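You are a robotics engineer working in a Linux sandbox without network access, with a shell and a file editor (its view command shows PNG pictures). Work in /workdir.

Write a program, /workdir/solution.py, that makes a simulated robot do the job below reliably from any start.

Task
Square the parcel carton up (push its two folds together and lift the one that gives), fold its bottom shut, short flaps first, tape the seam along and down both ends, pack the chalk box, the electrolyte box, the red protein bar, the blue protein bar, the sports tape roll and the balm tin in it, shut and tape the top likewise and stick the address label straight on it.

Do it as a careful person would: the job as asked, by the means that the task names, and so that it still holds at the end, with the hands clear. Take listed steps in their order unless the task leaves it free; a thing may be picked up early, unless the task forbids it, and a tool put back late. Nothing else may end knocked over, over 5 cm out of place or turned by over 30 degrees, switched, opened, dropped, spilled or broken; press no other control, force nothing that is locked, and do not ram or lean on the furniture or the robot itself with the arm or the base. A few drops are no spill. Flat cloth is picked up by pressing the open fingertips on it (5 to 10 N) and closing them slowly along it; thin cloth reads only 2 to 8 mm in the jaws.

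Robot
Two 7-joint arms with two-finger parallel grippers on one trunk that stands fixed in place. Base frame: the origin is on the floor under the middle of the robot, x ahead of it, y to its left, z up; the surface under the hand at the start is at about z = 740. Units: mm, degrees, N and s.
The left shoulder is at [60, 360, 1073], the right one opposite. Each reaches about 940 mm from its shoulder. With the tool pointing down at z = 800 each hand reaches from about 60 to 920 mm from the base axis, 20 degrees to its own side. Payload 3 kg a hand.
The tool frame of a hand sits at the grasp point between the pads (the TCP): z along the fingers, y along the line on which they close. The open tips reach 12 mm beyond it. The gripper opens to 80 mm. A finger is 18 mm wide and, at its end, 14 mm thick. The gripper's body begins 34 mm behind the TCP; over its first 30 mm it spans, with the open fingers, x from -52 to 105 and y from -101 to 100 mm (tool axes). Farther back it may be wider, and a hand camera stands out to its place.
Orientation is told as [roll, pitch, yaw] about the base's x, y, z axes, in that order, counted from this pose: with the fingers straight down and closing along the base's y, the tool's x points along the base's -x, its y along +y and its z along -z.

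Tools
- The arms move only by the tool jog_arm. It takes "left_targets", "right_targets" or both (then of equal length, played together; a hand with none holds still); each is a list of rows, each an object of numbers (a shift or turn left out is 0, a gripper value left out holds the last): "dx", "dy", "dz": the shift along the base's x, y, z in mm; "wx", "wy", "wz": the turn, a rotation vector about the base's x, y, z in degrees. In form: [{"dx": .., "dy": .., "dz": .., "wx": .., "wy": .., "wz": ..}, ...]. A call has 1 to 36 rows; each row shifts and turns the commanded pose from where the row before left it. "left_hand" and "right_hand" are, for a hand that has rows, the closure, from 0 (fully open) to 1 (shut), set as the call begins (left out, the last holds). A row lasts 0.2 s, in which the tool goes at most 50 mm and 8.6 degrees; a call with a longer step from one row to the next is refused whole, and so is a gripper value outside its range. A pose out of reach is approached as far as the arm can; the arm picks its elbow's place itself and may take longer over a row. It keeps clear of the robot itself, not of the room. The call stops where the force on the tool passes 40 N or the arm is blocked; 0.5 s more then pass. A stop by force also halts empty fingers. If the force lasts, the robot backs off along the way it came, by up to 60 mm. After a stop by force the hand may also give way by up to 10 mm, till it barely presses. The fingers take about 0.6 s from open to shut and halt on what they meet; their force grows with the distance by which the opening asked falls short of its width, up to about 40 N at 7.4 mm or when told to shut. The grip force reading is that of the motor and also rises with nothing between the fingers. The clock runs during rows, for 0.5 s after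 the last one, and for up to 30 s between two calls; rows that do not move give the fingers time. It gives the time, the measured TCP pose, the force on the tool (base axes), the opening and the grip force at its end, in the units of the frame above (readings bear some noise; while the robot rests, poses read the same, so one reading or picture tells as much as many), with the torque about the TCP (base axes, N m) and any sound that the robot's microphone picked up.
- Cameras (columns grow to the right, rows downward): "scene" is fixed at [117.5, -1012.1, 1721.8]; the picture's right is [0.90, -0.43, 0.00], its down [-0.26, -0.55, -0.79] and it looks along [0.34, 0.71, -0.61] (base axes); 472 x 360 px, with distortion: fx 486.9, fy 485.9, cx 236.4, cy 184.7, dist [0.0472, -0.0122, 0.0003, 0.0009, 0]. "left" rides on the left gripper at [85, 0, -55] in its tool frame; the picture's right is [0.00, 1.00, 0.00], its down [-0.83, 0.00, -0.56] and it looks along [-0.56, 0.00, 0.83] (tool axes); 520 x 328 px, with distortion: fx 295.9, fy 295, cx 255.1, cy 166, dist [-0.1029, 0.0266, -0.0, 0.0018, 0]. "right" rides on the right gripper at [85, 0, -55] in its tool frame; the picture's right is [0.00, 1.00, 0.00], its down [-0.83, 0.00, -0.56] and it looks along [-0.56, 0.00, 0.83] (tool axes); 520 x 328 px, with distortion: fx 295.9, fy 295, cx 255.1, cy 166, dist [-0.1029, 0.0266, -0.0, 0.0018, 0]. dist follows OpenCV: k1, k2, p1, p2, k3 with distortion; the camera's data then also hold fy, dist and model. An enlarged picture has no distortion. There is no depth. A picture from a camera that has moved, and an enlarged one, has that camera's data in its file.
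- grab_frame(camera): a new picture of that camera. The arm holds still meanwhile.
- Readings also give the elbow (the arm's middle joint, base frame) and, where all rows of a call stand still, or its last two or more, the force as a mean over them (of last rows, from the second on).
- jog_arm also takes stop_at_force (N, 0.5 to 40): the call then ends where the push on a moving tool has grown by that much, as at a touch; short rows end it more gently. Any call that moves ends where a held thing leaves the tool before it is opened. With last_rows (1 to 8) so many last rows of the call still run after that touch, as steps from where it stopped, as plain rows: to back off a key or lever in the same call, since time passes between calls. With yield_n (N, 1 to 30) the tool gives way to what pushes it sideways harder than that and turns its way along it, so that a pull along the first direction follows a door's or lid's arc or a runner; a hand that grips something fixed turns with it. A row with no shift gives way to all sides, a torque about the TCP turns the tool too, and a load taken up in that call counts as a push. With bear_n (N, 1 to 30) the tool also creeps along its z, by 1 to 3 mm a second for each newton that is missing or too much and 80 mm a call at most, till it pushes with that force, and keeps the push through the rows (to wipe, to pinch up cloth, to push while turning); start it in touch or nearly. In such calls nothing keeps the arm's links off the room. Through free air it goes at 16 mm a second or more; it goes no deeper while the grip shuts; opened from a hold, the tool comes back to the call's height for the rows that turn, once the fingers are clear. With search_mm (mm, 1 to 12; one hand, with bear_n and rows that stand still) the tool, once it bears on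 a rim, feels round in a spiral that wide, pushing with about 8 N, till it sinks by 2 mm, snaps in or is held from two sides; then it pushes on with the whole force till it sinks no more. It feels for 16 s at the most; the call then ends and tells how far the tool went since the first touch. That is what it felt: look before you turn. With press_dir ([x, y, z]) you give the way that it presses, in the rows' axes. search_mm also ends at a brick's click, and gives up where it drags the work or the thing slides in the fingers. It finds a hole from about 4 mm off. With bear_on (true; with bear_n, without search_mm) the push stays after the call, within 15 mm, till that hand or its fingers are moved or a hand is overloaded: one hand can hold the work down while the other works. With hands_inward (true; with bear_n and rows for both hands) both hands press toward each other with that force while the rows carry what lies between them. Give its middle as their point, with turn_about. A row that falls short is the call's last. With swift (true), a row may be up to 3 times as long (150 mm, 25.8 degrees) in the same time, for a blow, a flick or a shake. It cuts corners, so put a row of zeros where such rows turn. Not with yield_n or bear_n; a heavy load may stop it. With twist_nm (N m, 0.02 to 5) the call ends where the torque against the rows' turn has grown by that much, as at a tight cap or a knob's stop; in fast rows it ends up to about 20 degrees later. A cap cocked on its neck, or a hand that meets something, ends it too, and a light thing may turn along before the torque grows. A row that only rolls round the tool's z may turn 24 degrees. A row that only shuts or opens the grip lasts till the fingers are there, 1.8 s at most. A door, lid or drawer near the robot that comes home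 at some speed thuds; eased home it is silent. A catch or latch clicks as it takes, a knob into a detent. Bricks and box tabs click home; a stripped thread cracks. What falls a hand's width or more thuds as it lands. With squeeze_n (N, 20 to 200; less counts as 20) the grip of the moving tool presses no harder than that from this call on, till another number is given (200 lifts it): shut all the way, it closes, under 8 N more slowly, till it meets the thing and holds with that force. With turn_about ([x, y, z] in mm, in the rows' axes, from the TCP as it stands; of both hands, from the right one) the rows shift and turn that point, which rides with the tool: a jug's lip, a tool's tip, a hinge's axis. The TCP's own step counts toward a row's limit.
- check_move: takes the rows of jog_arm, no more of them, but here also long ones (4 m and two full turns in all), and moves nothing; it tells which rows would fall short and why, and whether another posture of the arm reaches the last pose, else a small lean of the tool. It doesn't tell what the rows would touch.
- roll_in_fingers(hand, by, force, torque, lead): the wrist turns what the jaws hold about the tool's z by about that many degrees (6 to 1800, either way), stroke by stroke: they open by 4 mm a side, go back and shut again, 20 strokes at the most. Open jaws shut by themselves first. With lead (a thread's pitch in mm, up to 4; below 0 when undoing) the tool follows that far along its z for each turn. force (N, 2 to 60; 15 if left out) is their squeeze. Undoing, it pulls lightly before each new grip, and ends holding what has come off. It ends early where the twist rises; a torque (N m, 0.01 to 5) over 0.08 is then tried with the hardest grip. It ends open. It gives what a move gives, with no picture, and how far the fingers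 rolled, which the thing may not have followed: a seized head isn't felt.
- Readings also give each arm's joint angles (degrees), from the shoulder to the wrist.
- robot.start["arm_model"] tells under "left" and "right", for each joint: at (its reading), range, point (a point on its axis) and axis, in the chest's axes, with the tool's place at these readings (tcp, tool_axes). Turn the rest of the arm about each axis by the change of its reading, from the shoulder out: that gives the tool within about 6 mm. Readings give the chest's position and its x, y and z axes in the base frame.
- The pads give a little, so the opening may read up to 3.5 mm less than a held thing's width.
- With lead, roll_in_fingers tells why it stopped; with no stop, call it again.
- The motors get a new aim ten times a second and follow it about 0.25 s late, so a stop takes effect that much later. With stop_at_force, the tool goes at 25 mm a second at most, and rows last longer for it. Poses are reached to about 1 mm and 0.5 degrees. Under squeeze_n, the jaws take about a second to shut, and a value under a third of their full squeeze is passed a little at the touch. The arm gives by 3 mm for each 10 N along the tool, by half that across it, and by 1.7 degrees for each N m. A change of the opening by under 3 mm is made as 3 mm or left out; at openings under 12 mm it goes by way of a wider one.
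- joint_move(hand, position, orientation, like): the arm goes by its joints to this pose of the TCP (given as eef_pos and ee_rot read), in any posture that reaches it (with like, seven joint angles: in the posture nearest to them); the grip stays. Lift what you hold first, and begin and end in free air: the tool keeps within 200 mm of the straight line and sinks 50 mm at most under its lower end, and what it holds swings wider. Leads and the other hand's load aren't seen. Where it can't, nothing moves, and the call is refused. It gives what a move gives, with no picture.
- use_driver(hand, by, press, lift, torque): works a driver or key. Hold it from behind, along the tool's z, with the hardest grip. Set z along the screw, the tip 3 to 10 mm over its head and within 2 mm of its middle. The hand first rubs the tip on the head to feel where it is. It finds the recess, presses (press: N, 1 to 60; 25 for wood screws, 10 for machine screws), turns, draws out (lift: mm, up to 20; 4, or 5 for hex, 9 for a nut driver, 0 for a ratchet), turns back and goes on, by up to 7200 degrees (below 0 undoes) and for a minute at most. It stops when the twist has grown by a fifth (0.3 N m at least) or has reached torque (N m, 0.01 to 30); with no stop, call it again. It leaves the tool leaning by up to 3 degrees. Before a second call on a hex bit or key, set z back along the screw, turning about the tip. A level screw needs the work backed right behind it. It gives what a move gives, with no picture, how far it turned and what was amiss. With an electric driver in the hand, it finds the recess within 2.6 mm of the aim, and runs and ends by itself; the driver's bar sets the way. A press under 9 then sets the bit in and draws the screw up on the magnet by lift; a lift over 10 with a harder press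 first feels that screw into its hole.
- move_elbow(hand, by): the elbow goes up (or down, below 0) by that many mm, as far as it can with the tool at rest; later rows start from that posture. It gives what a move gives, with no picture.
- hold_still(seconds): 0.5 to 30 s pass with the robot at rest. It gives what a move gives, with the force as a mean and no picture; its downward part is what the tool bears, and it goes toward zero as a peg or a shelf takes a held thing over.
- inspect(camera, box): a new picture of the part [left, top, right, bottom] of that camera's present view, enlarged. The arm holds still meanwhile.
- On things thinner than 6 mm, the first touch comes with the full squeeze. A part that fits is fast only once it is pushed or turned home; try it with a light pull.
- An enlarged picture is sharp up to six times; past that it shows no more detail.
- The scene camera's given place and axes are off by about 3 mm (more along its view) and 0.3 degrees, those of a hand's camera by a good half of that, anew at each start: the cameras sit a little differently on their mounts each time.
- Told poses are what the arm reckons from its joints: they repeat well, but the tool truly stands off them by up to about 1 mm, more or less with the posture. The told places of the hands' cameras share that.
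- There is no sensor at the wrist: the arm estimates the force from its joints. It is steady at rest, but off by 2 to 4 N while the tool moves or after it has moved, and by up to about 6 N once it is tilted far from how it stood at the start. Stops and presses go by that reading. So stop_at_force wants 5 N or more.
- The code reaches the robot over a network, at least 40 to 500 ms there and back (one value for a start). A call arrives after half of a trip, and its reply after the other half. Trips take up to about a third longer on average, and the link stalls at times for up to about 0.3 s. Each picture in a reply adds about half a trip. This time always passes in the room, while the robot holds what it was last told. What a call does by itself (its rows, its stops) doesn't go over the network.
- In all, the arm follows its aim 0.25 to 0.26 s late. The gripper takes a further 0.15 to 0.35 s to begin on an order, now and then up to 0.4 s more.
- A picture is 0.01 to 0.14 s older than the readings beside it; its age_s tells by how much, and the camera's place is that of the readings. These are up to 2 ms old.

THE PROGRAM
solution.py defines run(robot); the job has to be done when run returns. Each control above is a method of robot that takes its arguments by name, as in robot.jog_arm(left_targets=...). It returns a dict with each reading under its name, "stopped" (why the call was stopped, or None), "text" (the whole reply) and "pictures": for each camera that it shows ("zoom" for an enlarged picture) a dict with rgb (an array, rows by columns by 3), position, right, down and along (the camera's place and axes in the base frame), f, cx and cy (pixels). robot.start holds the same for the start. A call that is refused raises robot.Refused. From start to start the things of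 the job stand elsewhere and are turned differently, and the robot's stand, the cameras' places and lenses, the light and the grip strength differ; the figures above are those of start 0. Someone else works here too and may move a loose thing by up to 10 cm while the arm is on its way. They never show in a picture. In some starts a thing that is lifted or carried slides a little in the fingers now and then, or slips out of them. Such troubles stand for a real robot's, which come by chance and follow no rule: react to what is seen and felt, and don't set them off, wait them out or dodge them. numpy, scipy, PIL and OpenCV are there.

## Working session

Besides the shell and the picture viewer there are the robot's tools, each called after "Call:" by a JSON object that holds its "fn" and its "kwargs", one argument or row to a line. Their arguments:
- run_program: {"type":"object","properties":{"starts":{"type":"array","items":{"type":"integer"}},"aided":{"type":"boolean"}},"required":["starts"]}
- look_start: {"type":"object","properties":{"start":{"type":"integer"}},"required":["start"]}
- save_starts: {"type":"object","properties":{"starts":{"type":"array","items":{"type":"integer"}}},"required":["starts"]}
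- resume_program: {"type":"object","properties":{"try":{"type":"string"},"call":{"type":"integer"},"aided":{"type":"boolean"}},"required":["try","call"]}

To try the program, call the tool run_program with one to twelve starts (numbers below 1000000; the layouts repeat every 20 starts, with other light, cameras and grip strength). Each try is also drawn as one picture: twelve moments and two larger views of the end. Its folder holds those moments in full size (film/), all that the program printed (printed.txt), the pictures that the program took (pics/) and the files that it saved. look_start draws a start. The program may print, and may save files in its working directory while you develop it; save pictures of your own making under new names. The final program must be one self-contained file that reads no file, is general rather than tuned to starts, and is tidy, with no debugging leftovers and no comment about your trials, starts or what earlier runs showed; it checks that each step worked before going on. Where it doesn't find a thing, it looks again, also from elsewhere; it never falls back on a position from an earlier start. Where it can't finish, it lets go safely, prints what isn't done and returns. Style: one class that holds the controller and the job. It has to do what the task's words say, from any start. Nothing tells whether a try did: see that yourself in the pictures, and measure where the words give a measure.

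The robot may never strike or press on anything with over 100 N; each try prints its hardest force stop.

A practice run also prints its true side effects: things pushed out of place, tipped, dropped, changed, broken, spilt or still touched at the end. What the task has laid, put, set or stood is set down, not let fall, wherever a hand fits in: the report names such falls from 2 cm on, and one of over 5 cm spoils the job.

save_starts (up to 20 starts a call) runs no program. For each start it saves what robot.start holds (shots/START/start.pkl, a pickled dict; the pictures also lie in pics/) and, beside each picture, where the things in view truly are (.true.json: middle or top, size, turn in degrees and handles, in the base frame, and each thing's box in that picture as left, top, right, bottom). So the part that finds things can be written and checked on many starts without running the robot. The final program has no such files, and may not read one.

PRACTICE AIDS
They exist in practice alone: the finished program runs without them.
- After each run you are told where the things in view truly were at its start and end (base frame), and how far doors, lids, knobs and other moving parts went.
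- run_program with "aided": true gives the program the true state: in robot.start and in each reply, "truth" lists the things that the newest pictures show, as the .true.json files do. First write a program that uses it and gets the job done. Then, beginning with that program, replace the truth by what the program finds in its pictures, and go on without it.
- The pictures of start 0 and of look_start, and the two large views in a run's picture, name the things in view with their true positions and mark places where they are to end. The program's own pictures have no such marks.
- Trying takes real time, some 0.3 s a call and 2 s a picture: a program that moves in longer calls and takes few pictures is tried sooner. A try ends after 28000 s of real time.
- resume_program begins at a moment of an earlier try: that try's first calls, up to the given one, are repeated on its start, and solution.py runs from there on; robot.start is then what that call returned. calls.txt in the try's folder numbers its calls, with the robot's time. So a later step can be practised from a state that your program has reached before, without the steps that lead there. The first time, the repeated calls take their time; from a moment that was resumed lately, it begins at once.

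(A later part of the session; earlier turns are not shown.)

```bash
cd /workdir && cat dev/fake.py dev/all.sh dev/dbg.py dev/e_mix.py dev/mk.py dev/final.py dev/ed.py dev/sum.sh
```

```text
"""kinematic dry run: fake.py layouts... ; prints per step the least joint room and the least hand clearance"""
import sys,glob,pickle,inspect,time,collections; sys.path.insert(0,'/workdir/dev')
for f in sorted(glob.glob('/workdir/src/[a-y]_*.py')): exec(compile(open(f).read(),f,'exec'))
import lays
found=pickle.load(open('/workdir/dev/found.pkl','rb'))
BARE=pickle.load(open('/workdir/dev/bare.pkl','rb'))
class Fake:
    class Refused(Exception): pass
    def __init__(s,i):
        s.start=pickle.load(open(f'/workdir/shots/{i}/start.pkl','rb')); s.t=0; s.calls=0; s.ones=0
        ch=np.array(s.start['chest position'],float); s.arms={h:read_arm(s.start['arm_model'][h],ch) for h in HANDS}
        s.q={h:np.radians(s.start[h+'_joint angles']) for h in HANDS}; s.o=dict(left=80,right=80); s.low={}
        s.P={h:tuple(v[0] for v in forward(s.arms[h],s.q[h][None])[:2]) for h in HANDS}; s.start.update(s.rep())
    def rep(s):
        r=dict(clock=s.t,stopped=None,text='heard: rip'); s.calls+=1
        for h in HANDS:
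            r[h+'_eef_pos']=s.P[h][0]; r[h+'_ee_rot']=Rotation.from_matrix(s.P[h][1]@DOWN).as_euler('xyz',degrees=True); r[h+'_opening']=s.o[h]; r[h+'_joint angles']=np.degrees(s.q[h]); r[h+'_wrist_force']=Z*2.5*s.ones
        return r
    def where(s):
        fr=[f.function for f in inspect.stack(0)]
        return [f for f in fr if f in vars(Packer) and f not in('move','nudge','set_jaws','swing','turn_joints','run','sightings','attempt','lift','approach','grasp')]+['-']
    def note(s,key,v):
        s.low[key]=min(s.low.get(key,1e9),v)
    def check(s,h,w):
        b=s.b; o=HANDS[h=='left']; tcp,R=s.P[h]; pts=tcp+b.outline(h)@R.T
        if w in('open_tube',): pts=pts[:-18]
        for n,p in b.poses.items():
            if n!='carton': s.note((w,h[0],n),distance(pts,b.things[n].bodies,p).min())
        sk=skeleton(s.arms[h],s.q[h][None])[0]
        for n,p in b.poses.items(): s.note((w,h[0],n.split()[0]+'/arm'),distance(sk[10:26],b.things[n].bodies,p).min()-60)
        if h in b.loads and b.loads[h].name=='tape gun': s.note((w,h[0],'load/arm'),cKDTree(skeleton(s.arms[o],s.q[o][None])[0]).query(pts[-len(b.loads[h].points):])[0].min()-55)
        s.note((w,h[0],'table/arm'),sk[10:26,2].min()-TABLE-55)
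    def jog_arm(s,**k):
        W=s.where(); w=W[0]
        for h in HANDS:
            if h+'_hand' in k:
                o=80*(1-k[h+'_hand'])
                if o==0: o={'stand_up':3.3,'true_up':3.3,'fold_long':3.3,'take_gun':22,'take_label':.2}.get(w,0)
                if o==0 and w=='pick': o=ITEMS[s.b.item].width-1
                s.o[h]=o
        n=len(k.get('left_targets') or k['right_targets']); assert 1<=n<=36; s.ones=s.ones+1 if n<=2 else 0
        for j in range(n):
            for h in HANDS:
                if h+'_targets' not in k: continue
                r=k[h+'_targets'][j]; d=vec(r['dx'],r['dy'],r['dz']); t=vec(r['wx'],r['wy'],r['wz']); assert np.linalg.norm(d)<=50 and np.linalg.norm(t)<=8.6,(w,d,t)
                if not (d.any() or abs(t).max()>1e-6): continue
                s.P[h]=s.P[h][0]+d,Rotation.from_rotvec(t,degrees=True).as_matrix()@s.P[h][1]
                o=HANDS[h=='left']; oth=skeleton(s.arms[o],s.q[o][None])[0]; q,room=solve(s.arms[h],s.P[h],s.q[h][None],4,lambda l:np.full(len(l),1e3)); s.q[h]=q[0]
                s.note((w,h[0],'JOINT'),room[0]); s.note((w,h[0],'ARMS'),(np.linalg.norm(skeleton(s.arms[h],q)[0,10:,None]-oth,axis=2).min()-120)/2); s.check(h,w)
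        s.t+=n*.2+.8; return s.rep()
    def joint_move(s,hand,position,orientation,like):
        w=s.where()[0]; q0=s.q[hand]
        for q in np.linspace(q0,np.radians(like),12):
            s.q[hand]=q; s.P[hand]=tuple(v[0] for v in forward(s.arms[hand],q[None])[:2]); s.check(hand,w+'~')
        s.t+=1+np.degrees(abs(q-q0).max())/40; return s.rep()
    def hold_still(s,seconds): s.t+=seconds; return s.rep()
class Dry(Packer):
    def trace(s,tag,cam=None):
        if tag.startswith(("site","swing","aside","spot","rake","slid")): s.notes.append(tag+('' if tag[1]!='w' else ':'+s.robot.where()[1]))
    def planned(s,h,room,path): pass
    def look(s,h): return None
    def sight(s,name,views,rigid=1): return True
    def pick(s,name): old=getattr(s,'item',None); s.item=name; Packer.pick(s,name); s.item=old
    def inside(s,*a): pass
    def roller_in_hand(s): return (GUN_ROLLER - GUN_GRIP) @ GUN_TOOL
    def trouble(s): raise
    def lies_inside(s,name):
        Packer.lies_inside(s,name); return True
    def watch(s):
        if s.things['carton'] is STANDING_TUBE and s.poses['carton'][3]>80: s.poses['carton'][3]=88
        return Packer.watch(s)
    def survey(s):
        F=found[s.i]; T=lays.truth(s.i)
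        s.poses={'carton':vec(*F['flat']),'tape gun':vec(*F['gun']),'label':vec(*F['label']),'leaflet':vec(*F['leaflet']),**{n:vec(*T[n]['centre'][:2],T[n]['yaw']) for n in ITEMS}}
        for spots in SURVEY: s.move(**{h: viewpoint(vec(*spot, TABLE), X, np.interp(spot[0], [450, 900], [5, 25]), 560) for h, spot in zip(HANDS, spots)})
        s.corners=np.percentile(BARE[s.i][:,:2],[1,99],axis=0); s.corners[0,0]+=70*(s.i==14); s.poses['right bench']=vec(0,s.corners[0,1]-30,0); s.poses['left bench']=vec(0,s.corners[1,1]+100,180); s.choose_site()
        if s.force_site is not None: s.site=vec(*s.force_site,TABLE)
Packer.trace=Packer.planned=None
fit=lambda v,t,g,r=0:(1,np.array(g,float)); share=lambda *a:.1; taped=lambda *a:[1]; patches=lambda *a:[]; carried=lambda *a:None
def dry(i,site=None,steps=None):
    r=Fake(i); b=Dry(r); r.b=b; b.i=i; b.notes=[]; b.force_site=site
    for k,(what,step) in enumerate(b.steps()):
        if steps is None or k<steps: step()
    return r,b
if __name__=='__main__':
    for i in map(int,sys.argv[1:]):
        t0=time.time(); r,b=dry(i)
        bad=[f'{w}.{h}.{n.split()[0] if "/" not in n else n}={v:.0f}' for (w,h,n),v in r.low.items() if v<(9 if n=='JOINT' else 2 if n=='ARMS' else 0) and not (w=='open_tube' and n=='tape gun' and v>-4) and not (w in('pick',) and n in ITEMS) and not (w=='take_gun' and n=='tape gun') and not (w=='take_label' and n=='label') and not (w=='fold_long' and n=='ARMS' and v>-6)]
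        print(i,*b.notes,'t%.0f calls %d cpu%.0f'%(r.t,r.calls,time.time()-t0),'\n    ',*bad,flush=True)
#!/bin/bash
cd /workdir; export OMP_NUM_THREADS=1; python3 dev/fake.py 0 1 2 3 4 5 6 7 8 9 > /tmp/f1.txt 2>&1 & python3 dev/fake.py 10 11 12 13 14 15 16 17 18 19 > /tmp/f2.txt 2>&1; wait; cat /tmp/f1.txt /tmp/f2.txt | sed 's/ t[0-9]* calls.*//' | paste - - | tr -s ' \t' ' '


# ---- DEBUG ----
import json, time, pickle, base64, traceback
from PIL import Image
ARM_MODEL = {'left': {'at': [1.29, -12.35, 0.11, 143.59, -0.06, 48.71, 1.34], 'range': [[-164.0, 164.0], [-99.0, 99.0], [-164.0, 164.0], [6.0, 174.0], [-164.0, 164.0], [-33.0, 179.0], [-209.0, 119.0]], 'point': [[60.0, 360.0, 0.0], [60.0, 360.0, 0.0], [-7.6, 361.5, 308.7], [73.0, 359.5, 326.3], [416.0, 351.3, 135.3], [416.0, 351.3, 135.3], [504.1, 349.2, 28.3]], 'axis': [[0.0, 0.0, -1.0], [0.0225, 0.9997, 0.0], [0.2139, -0.0048, -0.9768], [0.0244, 0.9997, 0.0004], [-0.7518, 0.0181, 0.6592], [0.0251, 0.9997, 0.0012], [-0.0009, -0.0012, 1.0]], 'slides': [False, False, False, False, False, False, False], 'tcp': [504.2, 349.3, -71.7], 'tool_axes': [[-1.0, 0.0018, -0.0009], [0.0018, 1.0, 0.0012], [0.0009, 0.0012, -1.0]]}, 'right': {'at': [30.84, -3.15, 4.28, 127.99, 0.32, 55.28, 34.98], 'range': [[-164.0, 164.0], [-99.0, 99.0], [-164.0, 164.0], [6.0, 174.0], [-164.0, 164.0], [-33.0, 179.0], [-209.0, 119.0]], 'point': [[60.0, -360.0, 0.0], [60.0, -360.0, 0.0], [45.1, -368.9, 315.5], [112.5, -321.5, 320.0], [409.2, -113.6, 168.3], [409.2, -113.6, 168.3], [481.1, -63.4, 61.1]], 'axis': [[0.0, 0.0, 1.0], [-0.5126, 0.8586, 0.0], [-0.0471, -0.0281, 0.9985], [-0.5752, 0.818, -0.0041], [0.6726, 0.4701, -0.5715], [-0.5726, 0.8198, 0.0005], [-0.0023, -0.001, -1.0]], 'slides': [False, False, False, False, False, False, False], 'tcp':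 [480.9, -63.5, -38.9], 'tool_axes': [[-1.0, 0.0008, 0.0023], [0.0008, 1.0, -0.001], [-0.0023, -0.001, -1.0]]}}
MAXT = 4; PICS = True; JOINTS = (); STOP = None; RESUME = None; TORQUE = ()
PAL = dict(table=(60,90,110),grey=(128,128,128),card=(190,140,90),red=(255,0,0),green=(0,200,0),blue=(0,0,255),purple=(170,0,220),yellow=(255,255,0),orange=(255,130,0),white=(255,255,255),black=(0,0,0),hidden=(255,170,200))
SHAPES = dict(FLAT=FLAT, LYING=LYING_TUBE, STANDING=STANDING_TUBE, SIDE=ON_ITS_SIDE, **{f'{n}{t}': d[t] for n, d in dict(OPEN=OPEN, HALF=HALF_OPEN, SHUT=SHUT).items() for t in d})
def shape_name(t): return [n for n, s in SHAPES.items() if s is t][0]
def log(*a):
    print(*a, file=open('log.txt', 'a'))
class Stop(BaseException): pass
class Proxy:
    def __init__(s, r): s.r = r; s.n = 0; s.start = r.start; s.Refused = r.Refused; s.heard = []; s.T = {}
    def __getattr__(s, name):
        def call(**k):
            s.n += 1
            try: rep = getattr(s.r, name)(**k)
            except s.Refused as w: log('   refused', name, str(w)[:100]); raise
            s.heard += [l.split(':', 1)[-1].strip() for l in rep['text'].split('\n') if 'heard' in l]
            if name == 'grab_frame': s.T = {t['name']: t for t in rep.get('truth', [])}
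            if rep['stopped'] and not k.get('stop_at_force'): log('   STOPPED #%d' % s.n, name, rep['stopped'][:150])
            return rep
        return call
def _keep(pic, name):
    Image.fromarray(pic['rgb']).save(f'{name}.png')
    json.dump({k: (v.tolist() if isinstance(v, np.ndarray) else v) for k, v in pic.items() if k != 'rgb'}, open(f'{name}.json', 'w'))
def _state(self):
    return dict(n=self.robot.n, cameras=self.cameras, poses=self.poses, shape=shape_name(self.things['carton']), site=self.site, loads={h: tuple(l) for h, l in self.loads.items()}, aim=self.aim,
                extra={k: v for k, v in vars(self).items() if k not in ('robot', 'last', 'arms', 'aim', 'loads', 'cameras', 'things', 'poses', 'site', 'raw', 'steps', 'truths', 'pic')}, model=self.robot.start['arm_model'])
def _trace(self, tag, cam='scene'):
    self.k = getattr(self, 'k', 0) + 1
    if tag.startswith('=='):
        self.step = getattr(self, 'step', -1) + 1
        pickle.dump(_state(self), open(f'state{self.step}.pkl', 'wb'))
        log(tag, 'step', self.step, '#%d' % self.robot.n, 't%.0f' % self.last['clock'])
        if STOP is not None and self.step >= STOP: raise Stop
        return
    T = {}
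    if PICS and cam:
        _keep(self.robot.grab_frame(camera=cam)['pictures'][cam], f't{self.k:03d}_' + tag.split()[0]); T = self.robot.T
    c = T.get('parcel carton', {})
    if tag.startswith('inhand') and 'red tape gun' in T:
        g = T['red tape gun']; p, R = self.pose('right'); a, b = [GUN_GRIP + GUN_TOOL @ R.T @ (np.array(x) - p) for x in (g['centre'], g['handles'][0])]; tag += ' true %s %s' % (a.round(), b.round())
    ang = {''.join(w[0] for w in n.split()[2:]) if not n.startswith('parcel carton b') else 'k' + ''.join(w[0] for w in n.split()[3:]): t['now'] for n, t in T.items() if 'now' in t}
    f = lambda h: str(np.round(self.last[h + '_wrist_force']).astype(int).tolist()).replace(' ', '') + (' T' + str(np.round(self.last[h + '_ft_torque'], 2).tolist()).replace(' ', '') if h in TORQUE else '') + ' o%.1f' % self.opening(h) + (' g%.0f' % self.last[h + '_grasp_force'] if tag.startswith('lifted') and h == 'right' else '') + ' m%.0f' % np.degrees(np.minimum(self.joints(h) - self.arms[h].low, self.arms[h].high - self.joints(h))).min()
    log(f'{self.k}', tag, '#%d t%.0f' % (self.robot.n, self.last['clock']), *([[int(x) for x in c['centre']], c.get('yaw'), c.get('tilt')] if c else []), ' '.join(f'{k}={v:.0f}' for k, v in sorted(ang.items()) if abs(v) > 2.5 and abs(v - 90) > 2.5), 'L', f('left'), 'R', f('right'), *dict.fromkeys(self.robot.heard))
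    self.robot.heard = []
def _true(self, name, pose):
    T = self.truths
    if name != 'carton':
        t = [t for n, t in T.items() if n.endswith({'label': 'address label'}.get(name, name))]
        return '' if not t or name == 'leaflet' else 'err %.1f %.1f %.1f' % (*(pose[:2] - t[0]['centre'][:2]), wrap(pose[2] - t[0]['yaw'], 90))
    s = shape_name(self.things[name]); cs = []; ss = []
    if s == 'FLAT' and 'parcel carton' in T:
        t = T['parcel carton']; return 'err %.1f %.1f %.1f' % (*(pose[:2] - t['centre'][:2] - 85 * level(t['yaw'])[:2]), wrap(pose[2] - t['yaw'], 90))
    if s[:4] in ('OPEN', 'HALF', 'SHUT'):
        for n, t in T.items():
            if 'flap' in n and 'pivot' in t:
                ax = unit(vec(*t['axis'][:2], 0)); long = n.split()[2] in ('front', 'back'); nr = np.cross(ax, Z)
                cs.append(min([vec(*t['pivot'][:2], 0) + k * nr * (87 if long else 121.5) for k in (1, -1)], key=lambda p: np.linalg.norm(p[:2] - pose[:2])))
                if long: ss.append(wrap(pose[2] - heading(ax), 180))
        if cs: return 'err %.1f %.1f %.1f' % (*(pose[:2] - np.mean(cs, 0)[:2]), np.mean(ss) if ss else np.nan)
    return ' '.join('%.0f' % t['now'] for n, t in T.items() if 'now' in t and 'flap' not in n)
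def _seen(self, name, matches, views):
    self.k = getattr(self, 'k', 0) + 1
    quality, pose, thing = max(matches, key=lambda m: m[0])
    if name in self.fallen:
        log('      forms', *['%.2f' % max([m[0] for m in matches if m[2] is f] + [0]) for f in FORMS[name]], *[(t['centre'], t['yaw'], t['tilt']) for n, t in self.truths.items() if n.endswith(name)])
    log(f'{self.k}   see', shape_name(thing) if name == 'carton' else name, 'q%.2f' % quality, None if pose is None else pose.round().astype(int).tolist(), '' if pose is None else _true(self, name, pose), '' if quality >= thing.least else 'FAIL')
    if len(views) <= 2:
        ims = []
        for v in views:
            im = np.array([PAL[c] for c in COLOURS], np.uint8)[v.colour]; raw = self.raw.get(id(v.colour), im).copy()
            if pose is not None:
                w, c = silhouette(v, thing.shape(*pose[3:]), pose); m = (c > 127).astype(np.uint8); e = m - cv2.erode(m, np.ones((3, 3))); im[w][e > 0] = raw[w][e > 0] = (0, 255, 255)
            ims.append(np.vstack([raw, im]))
        Image.fromarray(np.hstack(ims)).save(f's{self.k:03d}_{name.split()[0]}.png')
        pickle.dump(dict(name=name, shape=shape_name(self.things['carton']), pose=pose, before=self.poses.get(name), views=[tuple(v) for v in views], truth=self.truths), open(f's{self.k:03d}.pkl', 'wb'))
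        self.truths = {}
_snap = Packer.snap; _look = Packer.look
def _snap2(self, hand):
    pic = _snap(self, hand); self.truths.update(self.robot.T); self.pic = pic
    return pic
def _look2(self, hand):
    v = _look(self, hand); p = self.pic
    self.raw = dict(list(self.raw.items())[-3:]); self.raw[id(v.colour)] = cv2.undistort(p['rgb'], np.array([[p['f'], 0, p['cx']], [0, p['fy'], p['cy']], [0, 0, 1]]), np.array(p['dist'])); del self.pic
    return v
def _planned(self, hand, room, path):
    if room < 8: log('      plan', hand, 'room %.0f' % room, path[0][0].round())
_move = Packer.move; _tj = Packer.turn_joints
def _move2(self, *a, **k):
    try: return _move(self, *a, **k)
    finally:
        for h in JOINTS:
            if h in k: log('      q', h[0], np.degrees(self.joints(h)).round().astype(int).tolist(), self.pose(h)[0].round().astype(int).tolist())
def _tj2(self, hand, goal, *a):
    _tj(self, hand, goal, *a)
    if hand in JOINTS: log('      J', np.degrees(goal).round().astype(int).tolist(), '->', np.degrees(self.joints(hand)).round().astype(int).tolist())
def _trouble(self):
    log('TROUBLE', *[f'{f.name}:{f.lineno}' for f in traceback.extract_tb(__import__('sys').exc_info()[2])][1:-1], repr(__import__('sys').exc_info()[1])[:200]); self.trace('trouble')
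    for h in HANDS: log('    ', h, self.pose(h)[0].round().astype(int).tolist(), np.degrees(self.joints(h)).round().astype(int).tolist())
    self.troubles = getattr(self, 'troubles', 0) + 1
    if self.troubles > MAXT: raise Stop
def _inside(self, name, view, spots):
    self.k += 1; c, s, far = self.place('carton'); t = [t for n, t in self.truths.items() if n.endswith(name)]
    log(self.k, '  inside', name, '%.4f' % spots, *[('true', int((t['centre'] - c) @ s), int((t['centre'] - c) @ far), int(t['centre'][2] - TABLE), int(wrap(t['yaw'] - heading(s), 90)), t['tilt']) for t in t])
    Image.fromarray(np.vstack([self.raw[id(view.colour)], np.array([PAL[c] for c in COLOURS], np.uint8)[view.colour]])).save(f's{self.k:03d}_inside.png'); self.truths = {}
Packer.trace = _trace; Packer.seen = _seen; Packer.planned = _planned; Packer.snap = _snap2; Packer.look = _look2; Packer.move = _move2; Packer.turn_joints = _tj2; Packer.trouble = _trouble; Packer.inside = _inside
def begin(robot):
    S = pickle.loads(base64.b64decode(RESUME)) if RESUME else None
    if 'arm_model' not in robot.start: robot.start['arm_model'] = S['model'] if S else ARM_MODEL
    b = Packer(Proxy(robot)); b.raw = {}; b.truths = {}
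    if S:
        b.robot.n = S['n']; b.things['carton'] = SHAPES[S['shape']]; vars(b).update(S['extra']); b.step -= 1
        for k in ('cameras', 'poses', 'site', 'aim'): setattr(b, k, S[k])
        b.loads = {h: Load(*l) for h, l in S['loads'].items()}
        steps = b.steps; first = b.step + 1; b.steps = lambda: steps()[first:]
    return b
def run(robot):
    b = begin(robot); t0 = time.process_time()
    try: b.run()
    except Stop: pass
    except Exception: log(traceback.format_exc()); raise
    log('end t%.0f cpu %.0f' % (b.last['clock'], time.process_time() - t0))

def _drop(self, k):
    rng = np.random.default_rng(int(self.robot.start['right_eef_pos'][0] * 10) + 17 * k)
    load = self.loads['right']; seat = self.gun_home
    g = moved(load.grip, load.seat, seat)
    for _ in range(30):
        R = rot(Z, rng.uniform(-20, 20)) @ rot(X, (70, -70, 0)[k] + rng.uniform(-10, 10)) @ rot(Y, rng.uniform(0, 10) + 40 * (k == 2))
        p = (vec(seat[0] - 45, seat[1] - 10, TABLE + rng.uniform(130, 170) + 70 * (k == 2)), R @ g[1])
        if self.plan('right', [p])[0] > 10 and self.clearance('right', self.plan('right', [p])[1][None])[0] > -10: break
    self.swing('right', [p])
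    self.set_jaws('right', 60, 8); self.holds('right')
    self.trace('dropped')
    log('   TRUE', [(t['centre'], t['yaw'], t['tilt']) for n, t in self.robot.T.items() if 'gun' in n])
    self.get_clear(False)
def _redo(self):
    self.take_gun(); self.put_back('right', self.gun_home)
def _again(self, k):
    self.take_gun(); _drop(self, k)
def _edge(self, name):
    self.pick(name); load = self.loads['left']; g = load.grip
    ps = [(g[0] + Z * 85, rot(g[1][:, 0], a) @ g[1]) for a in (72, -72)]
    p = max(ps, key=lambda p: min(self.plan('left', [p])[0], self.hand_room('left', p, 60)))
    self.swing('left', [shifted(p, Z * 100), p]); self.move(left=p)
    self.set_jaws('left', 80, 8); self.holds('left'); self.nudge('left', Z * 100)
    self.trace('dropped')
    log('   TRUE', [(t['centre'], t['yaw'], t['tilt']) for n, t in self.robot.T.items() if n.endswith(name)])
def _repick(self, name):
    self.pick(name); self.put_back('left')
def _steps(self):
    return ([('survey', self.survey)]
      + [s for n in ('red protein bar', 'electrolyte box', 'sports tape roll') for s in (('edge', partial(_edge, self, n)), ('repick', partial(_repick, self, n)))]
      + [s for k in range(3) for s in (('drop', partial(_again, self, k)), ('redo', partial(_redo, self)))])
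_full = Packer.steps; _run0 = Packer.run
def _run(self):
    self.trace('== survey'); self.survey()
    drop = self.poses['balm tin'][0] > 590 or self.poses['label'][0] > 750
    self.steps = lambda: (_steps if drop else _full)(self)[1:]
    _run0(self)
Packer.run = _run
#!/usr/bin/env python3
"""mk.py [stop=N] [resume=runs/NNN_startX:step] [set='python'] [extra=file]"""
import sys,glob,base64,pickle,ast
o=dict(a.split('=',1) for a in sys.argv[1:])
s=''.join(open(f).read() for f in sorted(glob.glob('/workdir/src/[a-y]_*.py')))+open('/workdir/dev/dbg.py').read()
if 'stop' in o: s+=f"STOP = {o['stop']}\n"
if 'resume' in o:
    d,k=o['resume'].split(':'); b=open(f'/workdir/runs/{d}/state{k}.pkl','rb').read()
    s+=f"RESUME = {base64.b64encode(b)!r}\n"; print('resume try',d,'call',pickle.loads(b)['n'])
if 'set' in o: s+=o['set']+'\n'
if 'extra' in o: s+=open(o['extra']).read()
ast.parse(s); open('/workdir/solution.py','w').write(s)
#!/usr/bin/env python3
"""Builds the tidy solution.py from src/ (without the trace calls) and lists unused names and long lines."""
import ast,glob,sys,re
s=''.join(open(f).read() for f in sorted(glob.glob('/workdir/src/[a-y]_*.py')))
DBG={'trace','seen','planned','inside','trouble'}
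def isdbg(n):
    if isinstance(n,ast.If) and not n.orelse: return all(map(isdbg,n.body))
    return isinstance(n,ast.Expr) and isinstance(n.value,ast.Call) and isinstance(n.value.func,ast.Attribute) and n.value.func.attr in DBG and getattr(n.value.func.value,'id','')=='self'
drop=set()
for n in ast.walk(ast.parse(s)):
    if isinstance(n,ast.stmt) and isdbg(n): drop|=set(range(n.lineno,n.end_lineno+1))
s=''.join(l for k,l in enumerate(s.splitlines(True),1) if k not in drop)
for a,b in [("room, posture = self.plan(hand, path, like)\n","_, posture = self.plan(hand, path, like)\n"),("why = self.move(left=[at(168","self.move(left=[at(168")]:
    s=s.replace(a,b)
t=ast.parse(s)
out=sys.argv[1] if len(sys.argv)>1 else '/workdir/solution.py'
open(out,'w').write(s)
loads=[n.id for n in ast.walk(t) if isinstance(n,ast.Name) and isinstance(n.ctx,ast.Load)]+[n.attr for n in ast.walk(t) if isinstance(n,ast.Attribute) and isinstance(n.ctx,ast.Load)]
for n in ast.walk(t):
    if isinstance(n,ast.FunctionDef):
        if n.name not in loads and n.name not in('run','__init__'): print('unused def',n.name)
        st={x.id for x in ast.walk(n) if isinstance(x,ast.Name) and isinstance(x.ctx,ast.Store)}|{a.arg for a in n.args.args}
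        ld={x.id for x in ast.walk(n) if isinstance(x,ast.Name) and isinstance(x.ctx,ast.Load)}
        for u in st-ld-{'_','self'}: print('unused var',n.name,u)
for n in t.body:
    for x in ast.walk(n) if isinstance(n,ast.Assign) else []:
        if isinstance(x,ast.Name) and isinstance(x.ctx,ast.Store) and x.id not in loads: print('unused global',x.id)
for k,l in enumerate(s.splitlines(),1):
    if len(l)>120: print('long',k,len(l),l.strip()[:70])
print(len(s.splitlines()),'lines')
A,B,C,D=['/workdir/src/'+n for n in('a_head.py','b_arm.py','c_see.py','d_job.py')]
def sub(f,a,b,n=1):
    s=open(f).read(); assert s.count(a)>=1,(f,a[:60]); assert n!=1 or s.count(a)==1,('many',a[:60]); open(f,'w').write(s.replace(a,b))
def between(f,a,b,new):
    s=open(f).read(); i=s.index(a); j=s.index(b,i); open(f,'w').write(s[:i]+new+s[j:])
#!/bin/bash
# sum.sh RUN : the gist of each start's log
cd /workdir/runs
for d in $1_start*; do echo "== $d $(tail -1 $d/log.txt) $(grep '^==' $d/log.txt | tail -1 | cut -c1-40)"
grep -E "FAIL|TROUBLE|STOPPED|refused|swing-?[0-9]| plan |Traceback|Error|^[0-9]+ end q|aside [a-z]" $d/log.txt | sed -E "s/ #[0-9]+ t[0-9]+ .* L \[.*//; s/; the commanded.*//; s/_(move|tj)2:[0-9]+ //" | cut -c1-${2:-170} | head -${3:-12}
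grep -E "inside" $d/log.txt | sed -E "s/ +inside ([a-z]+)[a-z ]* / \1 /; s/'true', //" | tr -d ',' | tr '\n' ';' | cut -c1-400; echo
done
```

```bash
cd /workdir && ls runs | tail -30; du -sh runs; nproc; cp -r src old/src17a
```

```text
092_start149
092_start153
092_start156
092_start159
092_start18
092_start2
092_start5
092_start8
093_start160
093_start161
093_start162
093_start163
093_start164
093_start165
093_start166
093_start167
093_start168
093_start169
093_start170
093_start171
094_start10
094_start149
094_start166
094_start167
094_start169
094_start18
094_start2
094_start25
094_start30
094_start5
8.3G	runs
2
```

```bash
cd /workdir && ls runs/094_start167 | head -30; grep -nE "inhand|TROUBLE|STOPPED|== |wall|lifted" runs/094_start167/log.txt | cut -c1-220 | tail -32
```

```text
calls.txt
film
film.png
log.txt
pics
printed.txt
s014.pkl
s014_tape.png
s015.pkl
s015_tape.png
s020.pkl
s020_carton.png
s021.pkl
s021_carton.png
s022.pkl
s022_carton.png
s026.pkl
s026_carton.png
s028.pkl
s028_carton.png
s032.pkl
s032_carton.png
s033.pkl
s033_carton.png
s036.pkl
s036_carton.png
s038.pkl
s038_carton.png
s039.pkl
s039_carton.png
27:== square it step 3 #71 t138
37:== fold the bottom shut step 4 #122 t242
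48:== tape the bottom step 5 #186 t373
52:52 lifted #202 t399  L [2,-2,16] o65.5 m26 R [1,-1,-6] o22.0 g38 m25
53:53 inhand 0.98 [ 0.3  0.  -2.6] true [-2. -1. 28.] [-96. -18.  28.] #206 t406  L [2,0,15] o65.5 m26 R [2,-1,-5] o22.0 m34
54:54 wall #208 t411  L [0,2,16] o65.5 m26 R [4,-6,-4] o22.4 m20 rip
68:== keep the room free step 6 #251 t487
69:== turn the carton over step 7 #251 t487
80:== pack the chalk box step 8 #299 t562
90:== pack the electrolyte box step 9 #327 t612
107:== pack the red protein bar step 10 #369 t693
121:== pack the blue protein bar step 11 #412 t778
130:== pack the sports tape roll step 12 #440 t831
139:== pack the balm tin step 13 #468 t881
147:== fold the top shut step 14 #496 t929
158:== tape the top step 15 #561 t1064
162:160 lifted #577 t1091  L [-2,0,20] o65.5 m33 R [2,1,-7] o22.0 g38 m23
164:161 inhand 0.99 [-13.1   0.   13.1] true [-9. -1. 39.] [-99. -17.  10.] #583 t1101  L [-1,0,20] o65.5 m33 R [1,-1,-4] o22.0 m32
165:162 wall #585 t1105  L [-2,1,21] o65.5 m33 R [3,-6,-6] o22.4 m12
166:163 wall #586 t1107  L [-1,1,20] o65.5 m33 R [4,-5,-5] o23.1 m11
167:164 wall #587 t1108  L [-1,0,20] o65.5 m33 R [4,-5,-5] o23.8 m10
168:165 wall #588 t1109  L [-2,0,20] o65.5 m33 R [4,-6,-4] o24.5 m10
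182:   STOPPED #641 jog_arm stopped in row 4 (right hand): the force on the tool passed its limit at 71 N (the readings are from after the stop); the commanded pose is now the me
183:TROUBLE seal:1408 put_gun_away:1442 put_back:850 _move2:1901 Trouble('stopped in row 4 (right hand): the force on the tool passed its limit at 71 N (the readings are from after the stop); the commanded pose is now th
189:TROUBLE seal:1410 Trouble('the strip is not whole')
198:187 lifted #698 t1277  L [1,-5,14] o65.5 m20 R [1,2,-4] o22.0 g38 m27
201:   STOPPED #700 joint_move stopped (right hand): the force on the tool passed its limit at 80 N (the readings are from after the stop); the commanded pose is now the measured on
202:TROUBLE seal:1406 tape:1529 swing:787 _tj2:1906 turn_joints:800 _tj2:1906 Trouble('stopped (right hand): the force on the tool passed its limit at 80 N (the readings are from after the stop); the commanded pose is no
210:193 lifted #742 t1351  L [-2,1,22] o65.5 m35 R [0,1,-4] o22.0 g38 m28
212:194 inhand 0.98 [ 0.3  0.  -2. ] true [-3.  0. 29.] [-96. -17.  28.] #748 t1359  L [-2,1,23] o65.5 m35 R [0,1,-4] o22.0 m21
213:195 wall #750 t1364  L [-3,1,23] o65.5 m35 R [7,0,-5] o22.4 m15 rip
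220:TROUBLE seal:1406 tape:1558 roll:1523 _move2:1901 Trouble('right hand out of reach, approached as far as the arm can: row 3 (row 3: joint 4, 5 at its end (1 is at the shoulder); short by 6.0 mm and 1.0 degrees)')
```

Call:
{"fn": "look_start", "kwargs": {
  "start": 7
}}

```text
clock: 0.0
left_eef_pos: [430.4, 407.4, 1008.5]
left_ee_rot: [0.0, 0.1, -0.3]
left_wrist_force: [0.0, 0.0, 0.0]
left_ft_torque: [0.0, 0.0, 0.0]
left_opening: 80.0
left_grasp_force: 0.0
left_joint angles: [-9.8, -26.1, 2.6, 155.0, 1.4, 51.1, -8.7]
left_elbow: [-3.1, 345.0, 1393.0]
right_eef_pos: [514.3, -3.7, 978.8]
right_ee_rot: [0.0, 0.0, 0.0]
right_wrist_force: [0.0, 0.0, 0.0]
right_ft_torque: [0.0, 0.0, 0.0]
right_opening: 80.0
right_grasp_force: 0.0
right_joint angles: [33.4, 11.0, 4.8, 118.7, -1.2, 50.3, 38.9]
right_elbow: [174.0, -277.1, 1367.0]
chest position: [-0.2, -0.2, 1072.9]
chest axes: [[1.0, 0.0, 0.0], [0.0, 1.0, 0.0], [0.0, 0.0, 1.0]]
pictures: runs/095_start7/pics/000_scene.png, runs/095_start7/pics/000_right.png, runs/095_start7/pics/000_left.png
```

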